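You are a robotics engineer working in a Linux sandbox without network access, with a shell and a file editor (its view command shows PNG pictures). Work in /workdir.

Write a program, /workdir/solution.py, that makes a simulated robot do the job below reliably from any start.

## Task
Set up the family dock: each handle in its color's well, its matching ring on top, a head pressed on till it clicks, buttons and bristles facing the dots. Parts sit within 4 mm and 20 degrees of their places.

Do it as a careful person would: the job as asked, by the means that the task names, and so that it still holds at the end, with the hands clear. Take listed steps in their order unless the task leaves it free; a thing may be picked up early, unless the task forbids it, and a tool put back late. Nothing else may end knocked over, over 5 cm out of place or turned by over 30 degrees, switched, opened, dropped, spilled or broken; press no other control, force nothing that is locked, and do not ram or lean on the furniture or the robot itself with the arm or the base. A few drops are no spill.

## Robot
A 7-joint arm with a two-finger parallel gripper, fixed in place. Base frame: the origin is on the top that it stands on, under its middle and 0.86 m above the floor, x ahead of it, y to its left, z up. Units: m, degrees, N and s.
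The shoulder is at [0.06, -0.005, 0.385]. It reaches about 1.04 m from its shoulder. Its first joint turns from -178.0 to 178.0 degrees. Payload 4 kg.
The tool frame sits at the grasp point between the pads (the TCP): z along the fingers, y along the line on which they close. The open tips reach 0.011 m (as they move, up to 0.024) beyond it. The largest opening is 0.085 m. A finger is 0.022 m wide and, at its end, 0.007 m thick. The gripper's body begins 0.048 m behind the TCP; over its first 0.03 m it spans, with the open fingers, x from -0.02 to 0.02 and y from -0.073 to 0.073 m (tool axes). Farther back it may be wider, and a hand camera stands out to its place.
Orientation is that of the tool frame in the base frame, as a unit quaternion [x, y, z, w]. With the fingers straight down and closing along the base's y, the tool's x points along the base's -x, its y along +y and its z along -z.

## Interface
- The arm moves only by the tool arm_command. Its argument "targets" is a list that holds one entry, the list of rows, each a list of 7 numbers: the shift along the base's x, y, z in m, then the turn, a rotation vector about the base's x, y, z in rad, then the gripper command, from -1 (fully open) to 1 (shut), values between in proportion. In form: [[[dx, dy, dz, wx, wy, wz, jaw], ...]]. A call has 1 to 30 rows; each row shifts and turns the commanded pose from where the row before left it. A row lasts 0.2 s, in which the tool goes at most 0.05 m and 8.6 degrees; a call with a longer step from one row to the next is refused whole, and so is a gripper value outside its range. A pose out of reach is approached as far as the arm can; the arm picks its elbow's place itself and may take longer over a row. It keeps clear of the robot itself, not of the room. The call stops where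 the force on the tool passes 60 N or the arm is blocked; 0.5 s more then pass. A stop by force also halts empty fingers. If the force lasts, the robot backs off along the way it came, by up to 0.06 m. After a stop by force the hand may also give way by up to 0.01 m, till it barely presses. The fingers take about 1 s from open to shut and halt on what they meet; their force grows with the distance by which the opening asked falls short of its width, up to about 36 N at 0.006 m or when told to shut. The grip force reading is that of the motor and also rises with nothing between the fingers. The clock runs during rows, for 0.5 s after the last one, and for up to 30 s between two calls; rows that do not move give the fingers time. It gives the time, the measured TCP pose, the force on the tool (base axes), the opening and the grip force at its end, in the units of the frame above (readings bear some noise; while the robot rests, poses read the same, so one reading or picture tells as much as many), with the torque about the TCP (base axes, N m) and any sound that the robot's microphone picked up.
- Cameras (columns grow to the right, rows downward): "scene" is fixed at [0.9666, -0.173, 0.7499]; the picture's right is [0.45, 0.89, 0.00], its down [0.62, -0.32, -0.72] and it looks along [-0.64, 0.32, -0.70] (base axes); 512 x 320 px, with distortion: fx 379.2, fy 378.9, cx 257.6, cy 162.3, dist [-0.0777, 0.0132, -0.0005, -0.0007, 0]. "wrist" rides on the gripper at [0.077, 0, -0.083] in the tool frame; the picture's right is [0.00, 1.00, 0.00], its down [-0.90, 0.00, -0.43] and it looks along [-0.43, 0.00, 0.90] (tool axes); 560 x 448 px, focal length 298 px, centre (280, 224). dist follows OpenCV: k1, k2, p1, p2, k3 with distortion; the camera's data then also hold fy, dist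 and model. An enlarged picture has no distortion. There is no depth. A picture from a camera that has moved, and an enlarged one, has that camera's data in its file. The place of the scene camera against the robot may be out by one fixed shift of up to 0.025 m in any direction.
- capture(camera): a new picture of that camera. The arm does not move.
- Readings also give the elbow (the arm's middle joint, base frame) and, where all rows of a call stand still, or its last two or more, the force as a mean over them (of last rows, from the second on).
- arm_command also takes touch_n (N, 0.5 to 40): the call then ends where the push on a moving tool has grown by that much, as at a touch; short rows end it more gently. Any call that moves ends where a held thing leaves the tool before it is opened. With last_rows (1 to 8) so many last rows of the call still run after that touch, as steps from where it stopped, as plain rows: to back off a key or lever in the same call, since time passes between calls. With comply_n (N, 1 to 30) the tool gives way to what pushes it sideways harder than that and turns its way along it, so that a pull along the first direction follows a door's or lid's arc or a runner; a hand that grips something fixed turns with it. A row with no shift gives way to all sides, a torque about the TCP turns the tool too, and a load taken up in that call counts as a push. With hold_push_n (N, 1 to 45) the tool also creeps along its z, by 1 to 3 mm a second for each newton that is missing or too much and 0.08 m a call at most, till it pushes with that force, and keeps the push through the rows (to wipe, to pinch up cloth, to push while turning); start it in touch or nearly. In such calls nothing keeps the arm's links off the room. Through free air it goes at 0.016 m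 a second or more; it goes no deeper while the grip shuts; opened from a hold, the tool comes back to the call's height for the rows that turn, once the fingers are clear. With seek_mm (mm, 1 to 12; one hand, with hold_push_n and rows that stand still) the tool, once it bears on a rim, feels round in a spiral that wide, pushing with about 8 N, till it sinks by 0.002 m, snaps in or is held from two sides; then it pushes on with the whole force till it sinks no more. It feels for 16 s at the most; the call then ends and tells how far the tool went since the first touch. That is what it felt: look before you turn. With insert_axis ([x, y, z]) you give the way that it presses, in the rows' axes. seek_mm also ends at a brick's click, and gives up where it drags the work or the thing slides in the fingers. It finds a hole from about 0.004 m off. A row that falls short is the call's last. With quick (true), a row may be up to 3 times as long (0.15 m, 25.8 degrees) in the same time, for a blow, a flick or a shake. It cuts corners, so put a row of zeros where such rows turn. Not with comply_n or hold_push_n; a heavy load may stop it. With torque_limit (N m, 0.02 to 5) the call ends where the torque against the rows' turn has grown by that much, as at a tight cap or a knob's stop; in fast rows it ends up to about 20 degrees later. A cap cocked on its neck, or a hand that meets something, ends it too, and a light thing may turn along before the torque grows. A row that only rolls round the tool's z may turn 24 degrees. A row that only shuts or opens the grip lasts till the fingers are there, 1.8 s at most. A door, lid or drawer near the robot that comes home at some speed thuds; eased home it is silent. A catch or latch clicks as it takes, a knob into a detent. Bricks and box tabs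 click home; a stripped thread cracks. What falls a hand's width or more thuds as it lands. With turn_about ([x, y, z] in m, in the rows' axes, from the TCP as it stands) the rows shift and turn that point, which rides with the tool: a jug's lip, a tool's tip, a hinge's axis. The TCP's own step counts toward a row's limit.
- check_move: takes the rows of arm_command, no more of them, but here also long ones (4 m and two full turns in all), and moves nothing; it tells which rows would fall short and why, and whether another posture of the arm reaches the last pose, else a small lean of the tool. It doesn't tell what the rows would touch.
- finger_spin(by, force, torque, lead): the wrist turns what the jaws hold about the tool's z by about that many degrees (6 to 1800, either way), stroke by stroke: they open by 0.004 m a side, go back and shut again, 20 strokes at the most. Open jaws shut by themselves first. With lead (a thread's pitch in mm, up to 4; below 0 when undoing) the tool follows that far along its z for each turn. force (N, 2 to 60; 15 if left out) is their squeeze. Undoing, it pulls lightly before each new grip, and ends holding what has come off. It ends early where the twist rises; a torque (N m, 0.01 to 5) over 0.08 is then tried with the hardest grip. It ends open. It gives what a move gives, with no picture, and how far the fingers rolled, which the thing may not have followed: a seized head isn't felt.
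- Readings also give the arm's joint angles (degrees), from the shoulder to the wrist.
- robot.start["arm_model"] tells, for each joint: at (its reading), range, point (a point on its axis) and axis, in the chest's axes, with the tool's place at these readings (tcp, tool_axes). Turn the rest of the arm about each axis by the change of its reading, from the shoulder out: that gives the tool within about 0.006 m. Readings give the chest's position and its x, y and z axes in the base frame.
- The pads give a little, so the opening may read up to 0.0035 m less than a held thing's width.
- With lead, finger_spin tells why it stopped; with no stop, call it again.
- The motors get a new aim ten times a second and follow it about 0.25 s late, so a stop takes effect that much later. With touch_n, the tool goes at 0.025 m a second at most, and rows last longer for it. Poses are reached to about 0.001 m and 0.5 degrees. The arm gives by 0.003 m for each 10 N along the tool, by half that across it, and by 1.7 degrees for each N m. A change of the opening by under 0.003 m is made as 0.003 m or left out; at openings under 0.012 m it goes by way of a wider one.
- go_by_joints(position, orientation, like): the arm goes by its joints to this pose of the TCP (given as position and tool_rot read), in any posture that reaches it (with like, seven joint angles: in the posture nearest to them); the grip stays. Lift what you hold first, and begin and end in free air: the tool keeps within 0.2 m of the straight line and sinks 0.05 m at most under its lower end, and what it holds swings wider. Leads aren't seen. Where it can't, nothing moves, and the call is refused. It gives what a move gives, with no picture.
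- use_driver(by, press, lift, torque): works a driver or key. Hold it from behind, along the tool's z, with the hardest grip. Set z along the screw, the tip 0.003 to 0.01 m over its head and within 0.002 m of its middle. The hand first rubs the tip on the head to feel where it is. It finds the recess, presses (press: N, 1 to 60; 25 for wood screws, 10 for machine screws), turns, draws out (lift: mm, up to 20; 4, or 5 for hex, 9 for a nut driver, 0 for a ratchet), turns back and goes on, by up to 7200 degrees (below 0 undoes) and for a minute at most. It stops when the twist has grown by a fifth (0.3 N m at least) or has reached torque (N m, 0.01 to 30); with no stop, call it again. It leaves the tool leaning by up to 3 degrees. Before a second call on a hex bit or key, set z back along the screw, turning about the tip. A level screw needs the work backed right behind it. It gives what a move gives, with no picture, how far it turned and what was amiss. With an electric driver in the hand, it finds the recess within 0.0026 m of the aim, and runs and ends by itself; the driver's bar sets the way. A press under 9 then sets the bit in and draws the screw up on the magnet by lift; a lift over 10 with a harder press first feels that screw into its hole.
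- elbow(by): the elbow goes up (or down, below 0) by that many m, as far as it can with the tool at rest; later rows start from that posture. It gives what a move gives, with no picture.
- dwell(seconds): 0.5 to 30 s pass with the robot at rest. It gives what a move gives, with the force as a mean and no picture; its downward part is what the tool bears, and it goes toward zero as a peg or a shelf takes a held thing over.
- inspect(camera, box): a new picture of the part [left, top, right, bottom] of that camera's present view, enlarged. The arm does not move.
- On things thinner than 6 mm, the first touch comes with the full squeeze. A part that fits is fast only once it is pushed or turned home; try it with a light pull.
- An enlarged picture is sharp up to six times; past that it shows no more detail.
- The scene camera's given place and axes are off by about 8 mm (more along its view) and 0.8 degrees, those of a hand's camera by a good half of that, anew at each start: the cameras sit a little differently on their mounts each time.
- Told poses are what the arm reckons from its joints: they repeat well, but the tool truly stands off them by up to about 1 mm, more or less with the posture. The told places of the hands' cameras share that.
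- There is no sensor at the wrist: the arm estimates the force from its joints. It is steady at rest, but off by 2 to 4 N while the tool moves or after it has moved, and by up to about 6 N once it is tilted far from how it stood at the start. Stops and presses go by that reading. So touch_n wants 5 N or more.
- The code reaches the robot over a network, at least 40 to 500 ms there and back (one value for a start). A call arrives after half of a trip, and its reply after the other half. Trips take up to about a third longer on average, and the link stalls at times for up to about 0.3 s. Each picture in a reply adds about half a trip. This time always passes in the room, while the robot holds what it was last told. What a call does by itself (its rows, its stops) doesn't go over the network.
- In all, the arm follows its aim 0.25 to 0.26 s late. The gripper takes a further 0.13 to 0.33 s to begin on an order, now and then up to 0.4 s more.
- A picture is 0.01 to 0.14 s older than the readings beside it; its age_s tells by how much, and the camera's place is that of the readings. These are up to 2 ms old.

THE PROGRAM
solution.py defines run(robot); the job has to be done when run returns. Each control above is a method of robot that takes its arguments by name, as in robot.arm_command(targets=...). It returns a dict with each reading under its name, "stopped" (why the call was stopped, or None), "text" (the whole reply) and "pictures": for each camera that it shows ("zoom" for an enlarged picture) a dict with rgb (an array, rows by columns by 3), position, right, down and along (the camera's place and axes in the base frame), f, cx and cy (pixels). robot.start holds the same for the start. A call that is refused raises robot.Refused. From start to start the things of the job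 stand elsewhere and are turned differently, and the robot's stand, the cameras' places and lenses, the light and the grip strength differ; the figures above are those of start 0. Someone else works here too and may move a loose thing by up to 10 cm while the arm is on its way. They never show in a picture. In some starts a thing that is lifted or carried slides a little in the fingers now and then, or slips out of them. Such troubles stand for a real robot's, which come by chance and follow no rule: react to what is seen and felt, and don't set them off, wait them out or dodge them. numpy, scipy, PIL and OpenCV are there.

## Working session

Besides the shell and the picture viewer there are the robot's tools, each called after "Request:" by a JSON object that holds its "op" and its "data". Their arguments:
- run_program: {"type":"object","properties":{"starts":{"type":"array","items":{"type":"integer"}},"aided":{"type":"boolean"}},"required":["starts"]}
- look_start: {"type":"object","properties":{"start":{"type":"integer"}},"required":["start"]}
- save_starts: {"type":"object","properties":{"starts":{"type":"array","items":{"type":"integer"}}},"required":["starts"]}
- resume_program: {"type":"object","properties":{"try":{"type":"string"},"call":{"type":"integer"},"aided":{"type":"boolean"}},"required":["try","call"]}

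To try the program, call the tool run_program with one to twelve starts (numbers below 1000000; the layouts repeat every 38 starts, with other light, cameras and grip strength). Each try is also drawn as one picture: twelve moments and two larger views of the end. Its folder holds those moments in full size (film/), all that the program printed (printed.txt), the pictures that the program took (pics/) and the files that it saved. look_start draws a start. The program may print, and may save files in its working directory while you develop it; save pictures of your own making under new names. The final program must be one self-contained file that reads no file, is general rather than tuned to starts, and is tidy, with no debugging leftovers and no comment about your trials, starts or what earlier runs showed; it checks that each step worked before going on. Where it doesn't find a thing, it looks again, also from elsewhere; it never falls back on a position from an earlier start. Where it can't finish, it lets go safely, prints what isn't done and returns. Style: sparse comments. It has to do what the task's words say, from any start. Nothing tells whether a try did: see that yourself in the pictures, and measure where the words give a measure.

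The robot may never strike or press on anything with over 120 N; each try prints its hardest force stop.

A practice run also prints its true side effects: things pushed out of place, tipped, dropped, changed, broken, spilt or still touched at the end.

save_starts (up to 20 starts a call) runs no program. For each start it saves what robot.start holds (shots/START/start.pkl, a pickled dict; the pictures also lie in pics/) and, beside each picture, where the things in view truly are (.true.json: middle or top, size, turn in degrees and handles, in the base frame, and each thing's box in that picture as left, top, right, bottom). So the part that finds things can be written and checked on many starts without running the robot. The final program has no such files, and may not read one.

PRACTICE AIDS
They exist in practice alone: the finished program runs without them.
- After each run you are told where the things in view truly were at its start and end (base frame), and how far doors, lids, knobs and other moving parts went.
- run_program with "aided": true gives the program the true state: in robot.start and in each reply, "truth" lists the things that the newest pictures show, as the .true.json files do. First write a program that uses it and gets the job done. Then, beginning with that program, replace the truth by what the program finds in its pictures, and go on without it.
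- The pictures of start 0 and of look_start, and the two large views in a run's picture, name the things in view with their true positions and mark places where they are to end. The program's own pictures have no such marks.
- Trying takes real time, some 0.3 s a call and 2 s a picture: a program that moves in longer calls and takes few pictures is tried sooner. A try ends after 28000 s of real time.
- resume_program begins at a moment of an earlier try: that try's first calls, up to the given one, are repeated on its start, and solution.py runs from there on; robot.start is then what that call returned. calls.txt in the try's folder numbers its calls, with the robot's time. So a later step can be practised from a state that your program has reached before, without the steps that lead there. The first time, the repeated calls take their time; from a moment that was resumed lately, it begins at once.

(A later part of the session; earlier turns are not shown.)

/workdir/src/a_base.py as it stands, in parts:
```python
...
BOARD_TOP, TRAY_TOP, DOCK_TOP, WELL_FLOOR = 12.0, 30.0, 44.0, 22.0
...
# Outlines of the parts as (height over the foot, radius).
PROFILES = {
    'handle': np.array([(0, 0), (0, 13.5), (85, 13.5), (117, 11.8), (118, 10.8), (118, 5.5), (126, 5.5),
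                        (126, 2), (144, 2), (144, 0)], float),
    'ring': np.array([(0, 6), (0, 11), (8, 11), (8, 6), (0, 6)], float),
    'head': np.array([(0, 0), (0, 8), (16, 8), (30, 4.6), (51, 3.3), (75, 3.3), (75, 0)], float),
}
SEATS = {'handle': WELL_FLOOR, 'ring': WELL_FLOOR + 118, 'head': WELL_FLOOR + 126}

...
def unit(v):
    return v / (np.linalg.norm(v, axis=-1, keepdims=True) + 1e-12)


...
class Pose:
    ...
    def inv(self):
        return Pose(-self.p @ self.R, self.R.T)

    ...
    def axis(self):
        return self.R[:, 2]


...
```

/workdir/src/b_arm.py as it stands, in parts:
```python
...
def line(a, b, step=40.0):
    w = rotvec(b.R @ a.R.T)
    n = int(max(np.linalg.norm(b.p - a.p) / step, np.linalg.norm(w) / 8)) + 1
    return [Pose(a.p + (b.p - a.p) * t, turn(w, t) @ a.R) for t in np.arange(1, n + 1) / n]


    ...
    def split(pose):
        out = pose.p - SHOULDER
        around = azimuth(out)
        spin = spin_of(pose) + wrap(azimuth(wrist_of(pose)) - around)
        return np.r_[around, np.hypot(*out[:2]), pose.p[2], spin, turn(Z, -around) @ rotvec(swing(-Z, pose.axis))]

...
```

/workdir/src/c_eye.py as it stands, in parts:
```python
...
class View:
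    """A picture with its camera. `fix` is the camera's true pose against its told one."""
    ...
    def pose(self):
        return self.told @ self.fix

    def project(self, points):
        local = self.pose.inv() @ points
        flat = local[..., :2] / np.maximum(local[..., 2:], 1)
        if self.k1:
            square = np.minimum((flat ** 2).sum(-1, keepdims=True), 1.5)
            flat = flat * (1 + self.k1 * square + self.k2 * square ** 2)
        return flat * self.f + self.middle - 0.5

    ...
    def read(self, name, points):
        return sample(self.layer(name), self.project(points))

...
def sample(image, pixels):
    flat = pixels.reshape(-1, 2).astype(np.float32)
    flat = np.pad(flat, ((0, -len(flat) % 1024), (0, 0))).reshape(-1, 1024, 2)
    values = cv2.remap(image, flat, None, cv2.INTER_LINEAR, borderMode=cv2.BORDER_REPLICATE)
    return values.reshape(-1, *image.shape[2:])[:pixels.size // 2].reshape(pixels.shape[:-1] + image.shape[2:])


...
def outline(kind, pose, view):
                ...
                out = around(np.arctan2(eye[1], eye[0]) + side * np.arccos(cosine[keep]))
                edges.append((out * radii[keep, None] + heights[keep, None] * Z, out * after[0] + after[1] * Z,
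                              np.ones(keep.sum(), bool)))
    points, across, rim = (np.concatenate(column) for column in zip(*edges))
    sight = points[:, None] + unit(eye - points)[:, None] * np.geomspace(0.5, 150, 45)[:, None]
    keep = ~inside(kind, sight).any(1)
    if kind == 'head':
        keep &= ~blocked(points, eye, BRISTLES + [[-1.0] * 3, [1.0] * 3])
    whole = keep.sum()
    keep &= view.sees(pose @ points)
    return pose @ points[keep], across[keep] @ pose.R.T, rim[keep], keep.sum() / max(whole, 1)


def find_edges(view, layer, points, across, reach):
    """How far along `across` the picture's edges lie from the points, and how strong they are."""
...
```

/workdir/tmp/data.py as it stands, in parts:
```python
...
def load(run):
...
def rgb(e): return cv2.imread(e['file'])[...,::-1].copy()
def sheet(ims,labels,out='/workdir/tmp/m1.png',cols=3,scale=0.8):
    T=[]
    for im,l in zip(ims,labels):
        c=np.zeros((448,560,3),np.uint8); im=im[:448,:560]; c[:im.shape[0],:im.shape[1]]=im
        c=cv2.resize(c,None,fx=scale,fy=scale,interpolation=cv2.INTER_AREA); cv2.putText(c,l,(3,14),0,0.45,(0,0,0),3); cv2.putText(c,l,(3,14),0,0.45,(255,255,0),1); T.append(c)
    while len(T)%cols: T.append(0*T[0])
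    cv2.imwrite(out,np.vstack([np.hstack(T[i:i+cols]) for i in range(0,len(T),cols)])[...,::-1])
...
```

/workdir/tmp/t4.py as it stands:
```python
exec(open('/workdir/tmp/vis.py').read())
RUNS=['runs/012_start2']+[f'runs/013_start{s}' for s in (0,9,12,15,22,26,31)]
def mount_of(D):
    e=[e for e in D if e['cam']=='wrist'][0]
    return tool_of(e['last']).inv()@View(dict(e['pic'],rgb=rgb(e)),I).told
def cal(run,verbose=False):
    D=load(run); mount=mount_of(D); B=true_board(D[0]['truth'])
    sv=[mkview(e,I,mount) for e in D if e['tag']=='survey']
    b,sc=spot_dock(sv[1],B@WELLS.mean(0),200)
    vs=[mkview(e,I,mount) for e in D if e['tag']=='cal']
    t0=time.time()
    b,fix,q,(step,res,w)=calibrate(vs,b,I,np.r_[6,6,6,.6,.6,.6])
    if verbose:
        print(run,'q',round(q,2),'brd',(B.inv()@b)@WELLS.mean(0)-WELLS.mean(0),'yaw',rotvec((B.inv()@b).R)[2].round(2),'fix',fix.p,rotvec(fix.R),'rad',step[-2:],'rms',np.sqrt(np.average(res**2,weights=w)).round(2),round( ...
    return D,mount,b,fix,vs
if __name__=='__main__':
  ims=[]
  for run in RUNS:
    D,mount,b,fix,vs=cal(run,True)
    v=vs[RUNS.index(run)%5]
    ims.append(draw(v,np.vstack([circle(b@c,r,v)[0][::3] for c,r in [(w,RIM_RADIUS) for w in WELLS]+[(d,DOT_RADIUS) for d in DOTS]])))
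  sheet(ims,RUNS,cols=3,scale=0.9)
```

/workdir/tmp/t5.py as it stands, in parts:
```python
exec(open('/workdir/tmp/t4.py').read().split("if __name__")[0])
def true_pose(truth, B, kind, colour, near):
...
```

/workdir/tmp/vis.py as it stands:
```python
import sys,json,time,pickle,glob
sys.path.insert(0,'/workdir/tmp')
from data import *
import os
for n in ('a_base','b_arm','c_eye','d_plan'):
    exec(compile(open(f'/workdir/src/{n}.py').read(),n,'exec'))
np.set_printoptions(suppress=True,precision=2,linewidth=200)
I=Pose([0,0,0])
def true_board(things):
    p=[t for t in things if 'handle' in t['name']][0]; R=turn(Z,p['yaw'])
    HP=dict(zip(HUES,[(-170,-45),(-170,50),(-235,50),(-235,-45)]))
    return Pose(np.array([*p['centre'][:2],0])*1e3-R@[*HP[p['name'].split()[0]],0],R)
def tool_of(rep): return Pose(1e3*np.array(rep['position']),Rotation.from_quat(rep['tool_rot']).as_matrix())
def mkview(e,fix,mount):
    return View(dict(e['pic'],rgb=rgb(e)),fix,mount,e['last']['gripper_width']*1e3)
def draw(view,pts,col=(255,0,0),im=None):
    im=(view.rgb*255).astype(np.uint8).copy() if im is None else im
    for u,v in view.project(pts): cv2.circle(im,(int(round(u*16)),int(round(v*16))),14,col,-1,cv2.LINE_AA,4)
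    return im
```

View /workdir/tmp/m1.png

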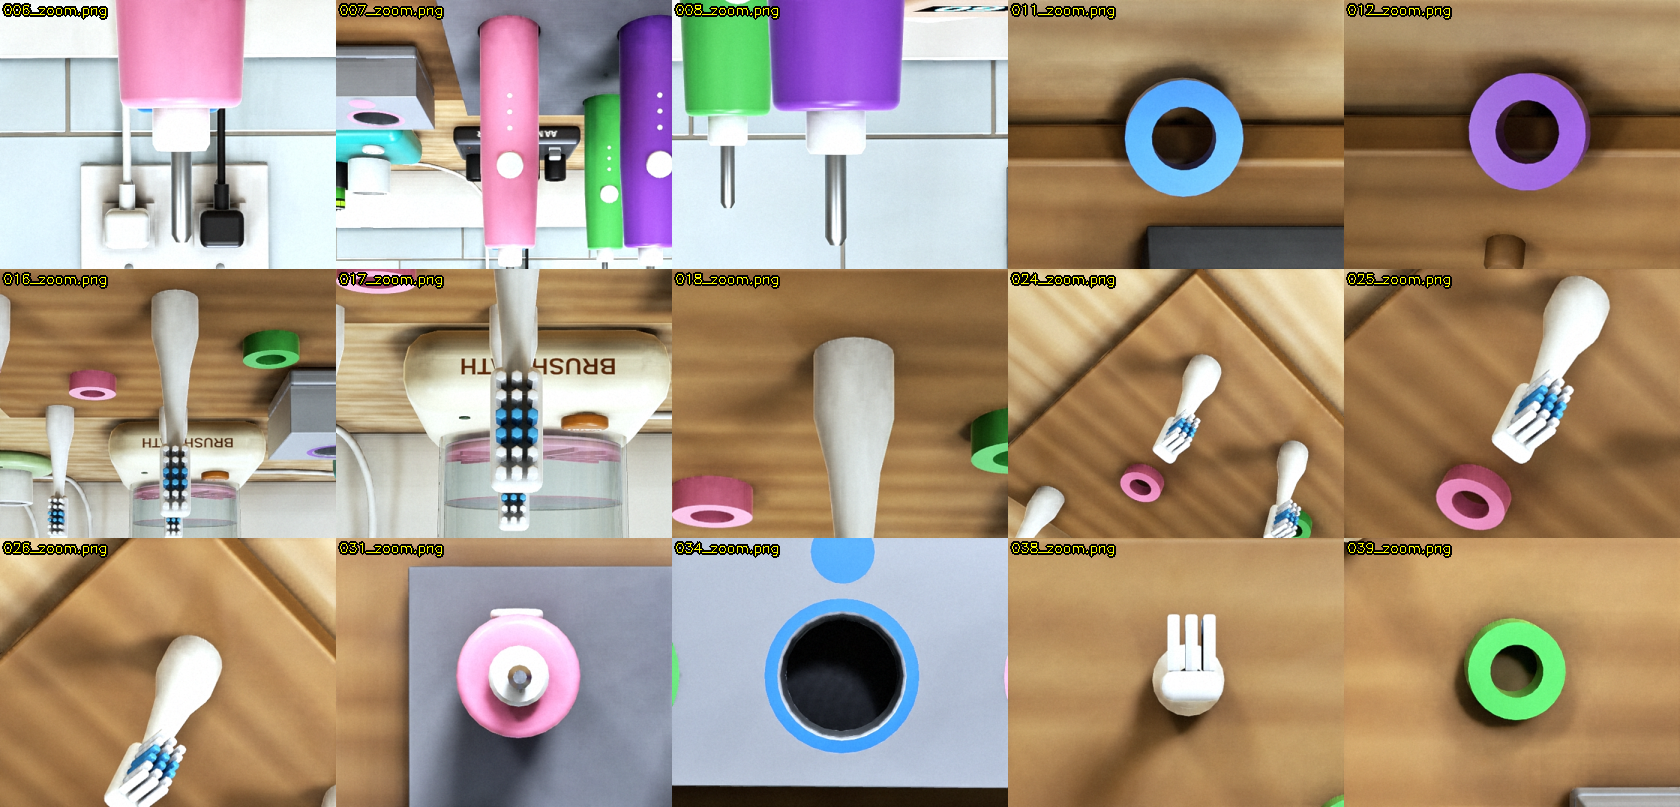

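```bash
cd /workdir && cat runs/005_start0/pics/006_zoom.json; echo; cat > tmp/t6.py <<'E'
exec(open('/workdir/tmp/t4.py').read().split("if __name__")[0])
D,mount,B,fix,vs=cal('runs/013_start0')
def V(n,run='runs/005_start0'):
    j=json.load(open(f'{run}/pics/{n}_zoom.json')); j=j.get('camera',j)
    j['rgb']=cv2.imread(f'{run}/pics/{n}_zoom.png')[...,::-1]
    return View(j,fix)
def rect(v,foot,z0,z1,half,k=10):
    r=unit(np.cross(Z,v.pose.p-foot))
    u,h=np.meshgrid(np.arange(-half,half,1/k),np.arange(z1,z0,-1/k))
    P=foot+u[...,None]*r+h[...,None]*Z
    im=(sample(v.rgb,v.project(P))*255).astype(np.uint8).copy()
    for z in range(int(z0),int(z1)+1):
        if z%2==0:
            y=int((z1-z)*k); cv2.line(im,(0,y),(12 if z%10 else 30,y),(255,0,0),1)
            if z%10==0: cv2.putText(im,str(z),(32,y+4),0,0.4,(255,0,0),1)
    for x in range(-int(half)//2*2,int(half),2): cv2.line(im,(int((x+half)*k),0),(int((x+half)*k),14 if x%10 else 30),(255,0,0),1)
    return im
if __name__=='__main__':
  hp=B@np.array([-170,-45,12.]); hd=B@np.array([170,-65.5,12.])
  print(B.inv()@V('006').pose.p,B.inv()@V('016').pose.p)
  ims=[rect(V('006'),hp,95,150,20,18),rect(V('007'),hp,10,125,22,8.6),rect(V('016'),hd,-3,80,16,12),rect(V('018'),hd,-3,42,12,22)]
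  H=min(i.shape[0] for i in ims)
  cv2.imwrite('tmp/m1.png',np.hstack([i[:H] for i in ims])[...,::-1])
E
python3 tmp/t6.py
```

```text
{"position": [0.3099, -0.0489, 0.1333], "right": [-1.0, -0.002, 0.0075], "down": [0.0075, 0.0014, 1.0], "along": [-0.002, 1.0, -0.0015], "f": 1783.1, "cx": 289.0, "cy": 209.1, "age_s": 0.036}
[-168.65 -251.49  132.74] [ 170.86 -274.82  105.35]
```

View /workdir/tmp/m1.png

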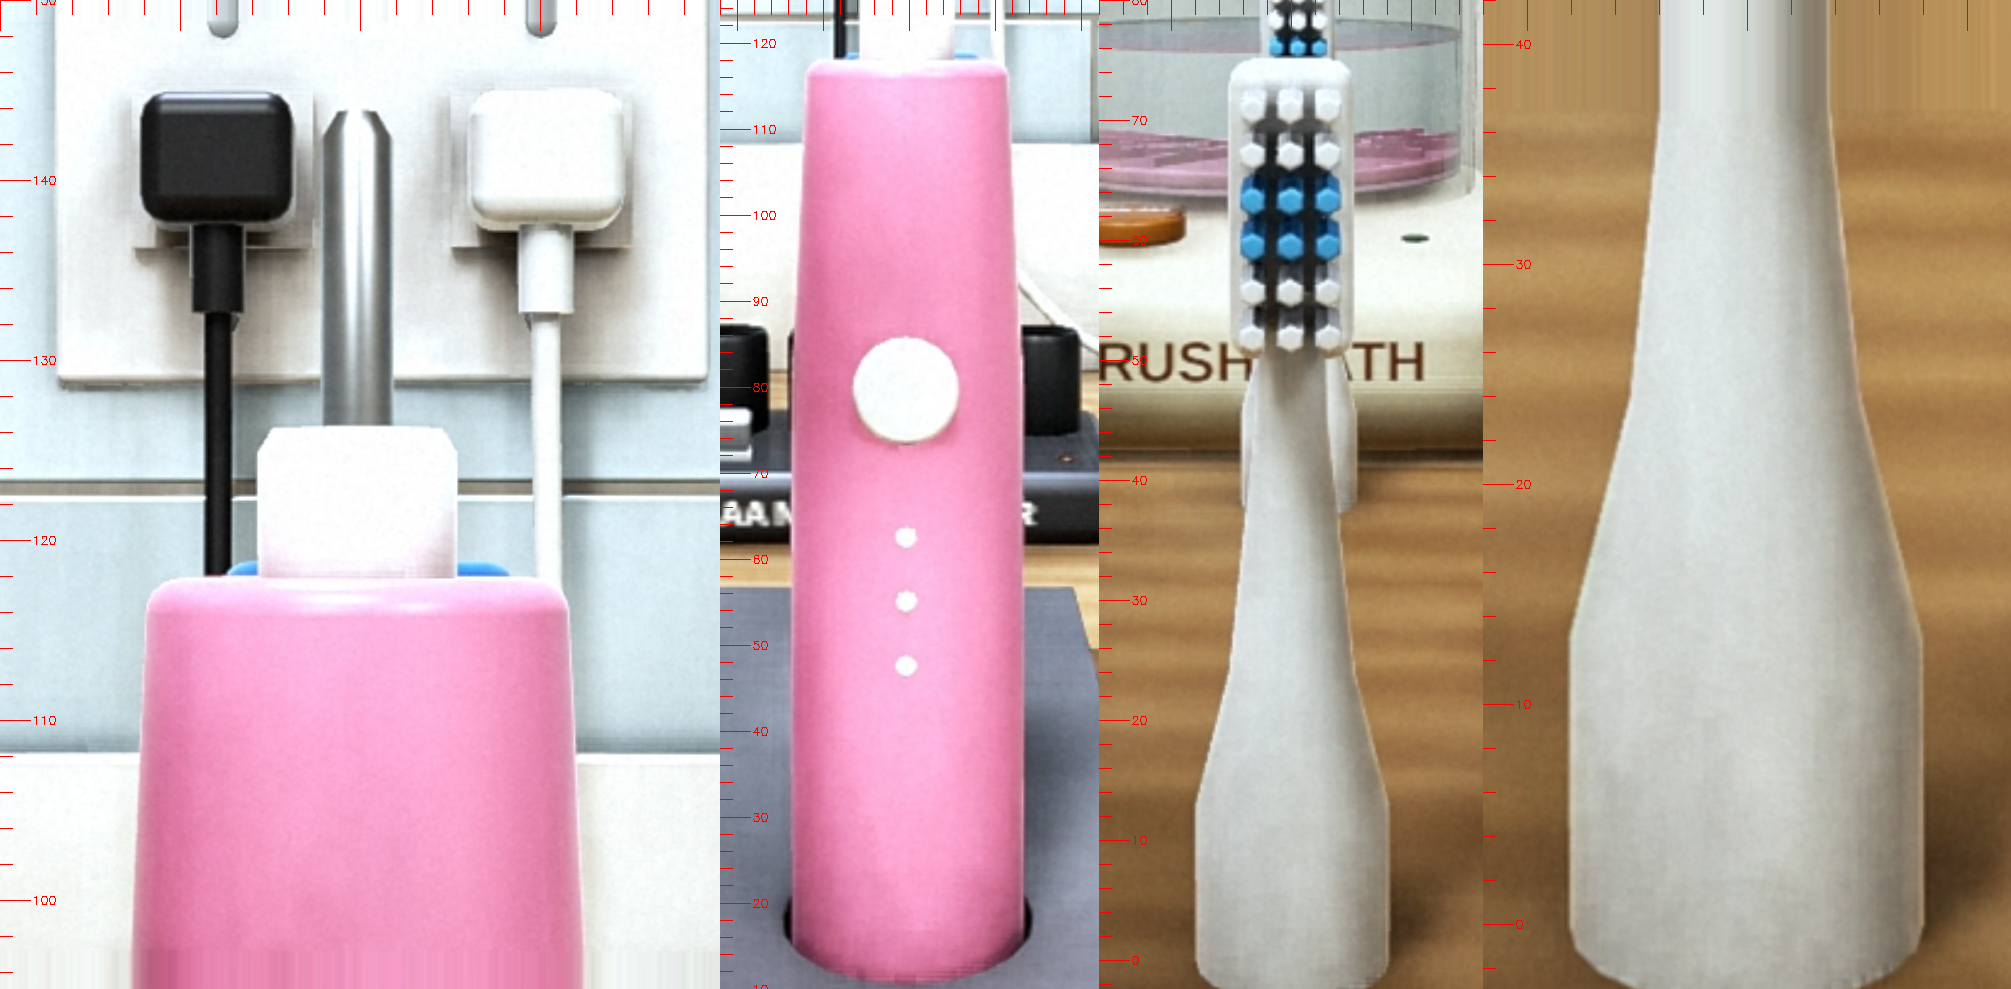

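```bash
cd /workdir && cat > tmp/t7.py <<'E'
exec(open('/workdir/tmp/t6.py').read().split("if __name__=='__main__':\n  hp")[0])
hp=B@np.array([-170,-45,12.]); hd=B@np.array([170,-65.5,12.])
def prof(v,foot,hs,r0,layer):
    r=unit(np.cross(Z,v.pose.p-foot)); out=[]
    for h in hs:
        P=np.array([foot+h*Z+s*r0(h)*r for s in (-1,1)]); A=np.array([-r,r])
        o,s=find_edges(v,layer,P,A,1.2); out.append(f'{h}:{r0(h)+o.mean():.2f}({(o[1]-o[0])/2:.2f})')
    print(*out)
prof(V('007'),hp,range(22,118,4),lambda h:np.interp(h,[73,116],[13.5,11.75]),'tones')
prof(V('006'),hp,np.arange(99,118,1.5),lambda h:np.interp(h,[73,116],[13.5,11.75]),'tones')
prof(V('016'),hd,range(1,50,2),lambda h:np.interp(h,[13,24,50],[8,5.2,2.8]),'tones')
prof(V('018'),hd,range(1,37,2),lambda h:np.interp(h,[13,24,50],[8,5.2,2.8]),'tones')
E
python3 tmp/t7.py; cat runs/013_start12/log.txt | cut -c1-220 | head -50; python3 tmp/data.py runs/013_start12 4 0.7 trouble held
```

```text
22:13.53(-0.20) 26:13.54(-0.21) 30:13.56(-0.21) 34:13.55(-0.20) 38:13.60(-0.28) 42:13.45(-0.13) 46:13.40(-0.06) 50:13.61(-0.27) 54:13.62(-0.27) 58:13.22(-0.20) 62:13.58(-0.33) 66:13.55(-0.11) 70:13.31(-0.07) 74:13.55(-0.29) 78:13.43(-0.14) 82:13.42(-0.16) 86:13.18(-0.18) 90:12.80(-0.30) 94:12.60(-0.35) 98:12.46(-0.29) 102:12.27(-0.26) 106:12.09(-0.32) 110:11.72(-0.27) 114:11.56(-0.26)
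99.0:12.43(-0.20) 100.5:12.38(-0.19) 102.0:12.31(-0.23) 103.5:12.21(-0.22) 105.0:12.15(-0.19) 106.5:12.09(-0.21) 108.0:12.03(-0.17) 109.5:12.04(-0.03) 111.0:11.81(-0.16) 112.5:11.75(-0.20) 114.0:11.81(-0.03) 115.5:11.75(-0.07) 117.0:11.49(-0.17)
1:8.07(0.09) 3:8.10(0.11) 5:8.09(0.11) 7:8.12(0.07) 9:8.12(0.07) 11:8.12(0.06) 13:8.05(0.08) 15:7.38(-0.11) 17:7.09(0.03) 19:6.59(0.10) 21:6.14(0.10) 23:5.56(0.08) 25:5.08(-0.10) 27:5.09(0.10) 29:4.66(-0.09) 31:4.64(0.09) 33:4.37(0.03) 35:4.17(0.02) 37:4.06(0.10) 39:3.90(-0.31) 41:3.77(-0.43) 43:3.67(-0.52) 45:3.58(-0.61) 47:3.46(-0.52) 49:3.12(-0.25)
1:8.08(-0.03) 3:8.08(-0.03) 5:8.08(-0.04) 7:8.08(-0.04) 9:8.08(-0.04) 11:8.06(-0.04) 13:8.05(-0.05) 15:7.54(-0.07) 17:7.04(-0.06) 19:6.54(-0.08) 21:6.03(-0.07) 23:5.53(-0.06) 25:5.17(-0.06) 27:4.96(-0.07) 29:4.62(-0.22) 31:4.55(-0.07) 33:4.34(-0.06) 35:4.13(-0.09)
hover 30 pink handle hand [  0.4   0.2 115.5] brd [-170.  -45.   84.] tilt 0 yaw 0 w 40.5 q [-10.   8.  37. -84.]
grasp pink handle miss [ 0.4  0.5 -0.5] w 23.900000000000002 F [-0.1 -0.5  2.1] cost 0.5959057000513934
held 37 pink handle hand [ 0.5  0.2 42.5] brd [-82.3  39.9 158. ] tilt 0 yaw 0 w 23.9 q [ -9.   8.  49. -86.]
   # 42 arm_command stopped in row 7: the force on the tool changed by as much as was asked; the commanded pose now lies on the row's line, as far along as the tool got  [0.1, -1.6, 1.9]
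seat pink handle [-0.7 -0.4  1.6] [ 0.1 -1.6  1.9]
placed 45 pink handle hand [  0.9  -0.  122.9] brd [-83.7  39.9  94. ] tilt 0 yaw 0 w 40.0 q [-10.   8.  51. -86.]
hover 48 blue handle hand [  0.   -0.3 116.4] brd [-170.    49.8   84. ] tilt 0 yaw 0 w 40.0 q [-10.   8.  42. -95.]
grasp blue handle miss [ 0.2  0.3 -0. ] w 23.900000000000002 F [-0.2 -2.2  1.2] cost 3.5959057000513934
   # 56 arm_command stopped in row 4: the held thing left the tool; the commanded pose is now the measured one  [0.3, -1.7, -1.3]
TROUBLE blue handle the arm did not arrive (stopped in row 4: the held thing left the tool; the commanded pose is now the measured one) at [-170.1   49.8  292.2] w 0.0
after 57 blue handle hand [ 43.9  51.2 250. ] brd [-175.7  -16.7   42. ] tilt 91 yaw -5 w 0.0 q [-12.   6.  57. -93.]
after 58 blue handle hand [ 43.9  51.2 250. ] brd [-175.7  -16.7   42. ] tilt 91 yaw -5 w 0.0 q [-12.   6.  57. -93.]
hover 62 green handle hand [  0.2  -0.3 115.8] brd [-235.1   49.8   84. ] tilt 0 yaw 0 w 40.0 q [ -12.    9.   38. -102.]
grasp green handle miss [-0.1 -0.3 -0. ] w 23.900000000000002 F [ 0.1 -1.7  1.7] cost 0.5959057000513934
   # 66 arm_command stopped in row 3: the held thing left the tool; the commanded pose is now the measured one  [0.1, 0.0, -0.5]
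TROUBLE green handle lift green handle stopped in row 3: the held thing left the tool; the commanded pose is now the measured one at [-234.8   50.   157.3] w 10.8
after 67 green handle hand [ 1.   0.3 73.3] brd [-234.3   49.    84. ] tilt 0 yaw 0 w 10.8 q [  -9.   10.   30. -103.]
after 68 green handle hand [ 1.   0.3 73.3] brd [-234.3   49.    84. ] tilt 0 yaw 0 w 10.8 q [  -9.   10.   30. -103.]
```

View /workdir/tmp/m1.png

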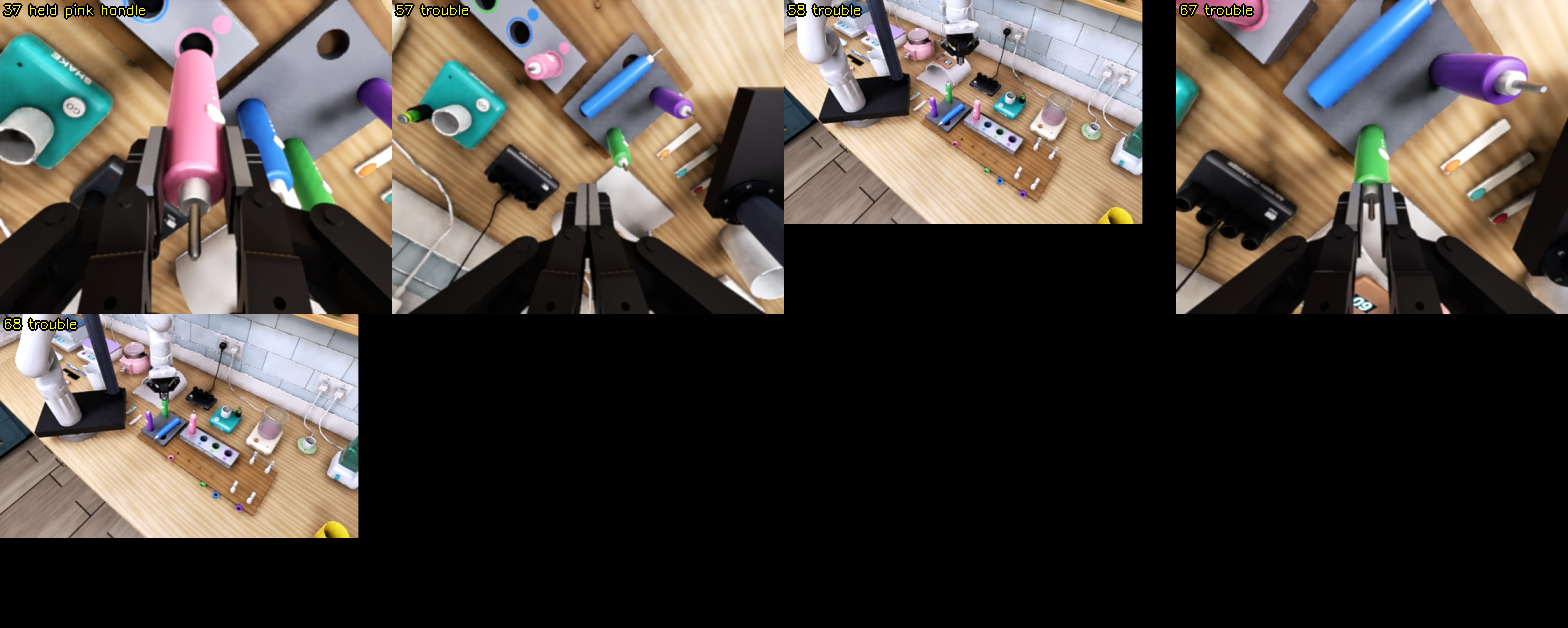

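```bash
cd /workdir && python3 - <<'E'
import re
s=open('src/a_base.py').read()
a=s.index("PROFILES = {"); b=s.index("SEATS =")
s=s[:a]+"""PROFILES = {
    'handle': np.array([(0, 0), (0, 13.5), (81, 13.5), (92, 12.7), (116.5, 11.6), (118, 10.3), (118, 5.5),
                        (125, 5.5), (126, 4.8), (126, 2), (142.3, 2), (144, 1.1), (144, 0)], float),
    'ring': np.array([(0, 6), (0, 11), (8, 11), (8, 6), (0, 6)], float),
    'head': np.array([(0, 0), (0, 8), (13, 8), (24, 5.2), (44, 3.1), (75, 2.5), (75, 0)], float),
}
"""+s[b:]
open('src/a_base.py','w').write(s)
s=open('src/c_eye.py').read()
s=s.replace("""    whole = keep.sum()
""","""    if kind == 'handle' and pose.axis[2] > 0.9:
        keep &= (pose @ points)[:, 2] > DOCK_TOP + 4
    whole = keep.sum()
""")
open('src/c_eye.py','w').write(s)
E
python3 tmp/t5.py hover,held,placed handle runs/013_start9; python3 tmp/t5.py hover,held,placed head runs/013_start9
```

```text
30 hover pink handle q0.47 [ 0.21  0.25 -0.32] tilt 0.1 0 0.07
37 held pink handle q0.53 [-0.32  1.12 -0.01] tilt 2.0 0 0.07
44 placed pink handle q0.73 [ 0.61  0.62 -0.26] tilt 0.1 0 0.06
47 hover blue handle q0.89 [ 0.13 -0.15 -0.25] tilt 0.1 0 0.07
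54 held blue handle q0.54 [-0.53  0.66 -0.23] tilt 0.8 0 0.07
61 placed blue handle q0.80 [ 0.99 -0.07 -0.27] tilt 0.7 0 0.07
64 hover green handle q0.90 [ 0.39 -0.11 -0.22] tilt 0.2 0 0.07
73 held green handle q0.47 [-0.61  0.6  -0.02] tilt 2.4 1 0.07
80 placed green handle q0.74 [ 1.37  0.17 -0.28] tilt 1.7 0 0.07
83 hover purple handle q0.90 [ 0.54  0.01 -0.17] tilt 0.1 0 0.07
92 held purple handle q0.46 [-0.01  0.68 -0.25] tilt 0.0 0 0.07
99 placed purple handle q0.48 [ 5.44  0.3  -0.87] tilt 7.6 0 0.07
213 hover white head q0.99 [ 0.31  0.91 -0.03] tilt 0.7 0 0.06
220 held white head q0.98 [0.9  0.23 0.18] tilt 2.0 2 0.06
237 placed white head q0.99 [ 0.39  0.28 -0.06] tilt 1.1 1 0.06
240 hover white head q0.99 [ 0.32  0.83 -0.02] tilt 0.6 0 0.06
249 held white head q0.95 [-0.03  0.23  0.1 ] tilt 2.4 2 0.06
268 placed white head q1.00 [ 0.64  0.73 -0.06] tilt 1.4 1 0.06
271 hover white head q1.00 [0.45 0.1  0.01] tilt 0.3 0 0.06
279 held white head q0.67 [-5.   -1.49  0.23] tilt 10.3 1 0.06
293 placed white head q0.99 [ 0.26  0.63 -0.05] tilt 1.0 1 0.06
296 hover white head q0.98 [0.65 0.25 0.15] tilt 0.9 0 0.06
303 held white head q0.82 [-2.04 -0.51 -0.33] tilt 5.3 3 0.06
319 placed white head q0.61 [-1.64  0.17 -0.35] tilt 3.5 1 0.06
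```

View /workdir/tmp/m1.png

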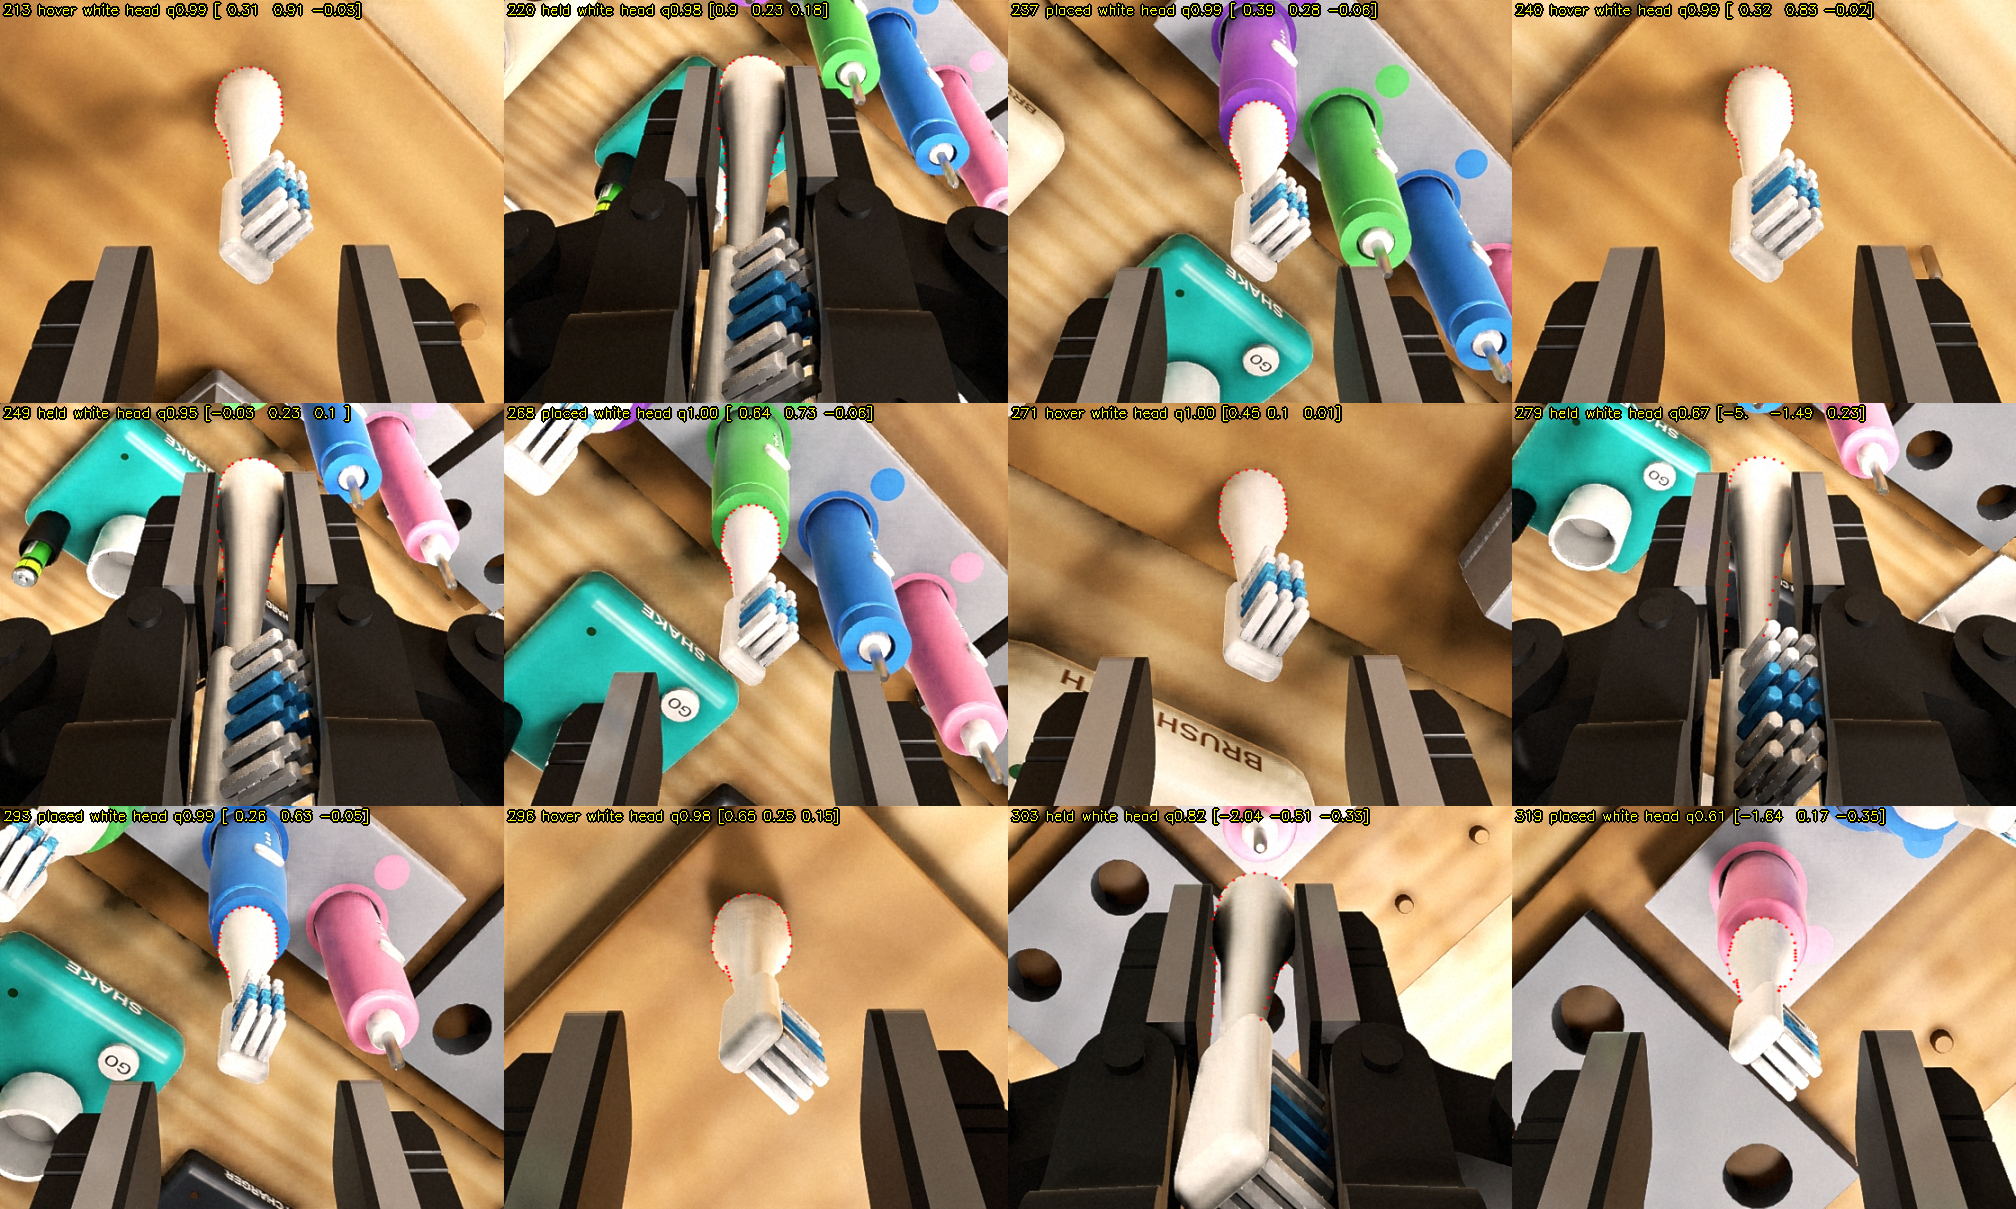

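```bash
cd /workdir && python3 tmp/t5.py hover,held,placed ring runs/013_start15 | head -30; cp tmp/m1.png tmp/m2.png; python3 - <<'E'
import sys; sys.path.insert(0,'tmp')
from data import *
E=[e for r in ('runs/013_start9','runs/013_start26','runs/013_start0') for e in load(r) if 'target' in e['tag']]
E=[e for e in E if 'head' in e['tag']][:8]+[e for e in E if 'ring' in e['tag']][:2]+[e for e in E if 'handle' in e['tag']][:2]
sheet([rgb(e) for e in E],[f"{e['n']} {e['tag']}" for e in E],cols=4,scale=0.75)
E
```

```text
30 hover pink ring q0.12 [ 2.34 -0.85 -0.26] tilt 87.4 90 0.06
42 hover green ring q0.86 [ 0.05  0.13 -1.06] tilt 2.1 0 0.05
141 hover blue ring q0.97 [ 0.49 -0.11 -1.3 ] tilt 1.9 0 0.06
150 held blue ring q0.97 [-0.33  0.13 -1.21] tilt 1.0 0 0.06
158 placed blue ring q0.69 [-0.22  0.7  -0.53] tilt 2.6 0 0.06
161 hover green ring q0.88 [-0.35 -0.57 -1.09] tilt 2.1 0 0.06
170 held green ring q0.98 [ 0.25  0.75 -1.15] tilt 0.9 0 0.06
177 placed green ring q0.72 [ 0.16  0.6  -0.81] tilt 2.1 0 0.06
180 hover purple ring q0.90 [-0.36  0.15 -1.19] tilt 2.1 0 0.06
189 held purple ring q0.98 [-0.26  0.43 -1.32] tilt 0.9 0 0.06
197 placed purple ring q0.73 [-0.23  0.55 -0.93] tilt 2.4 0 0.06
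```

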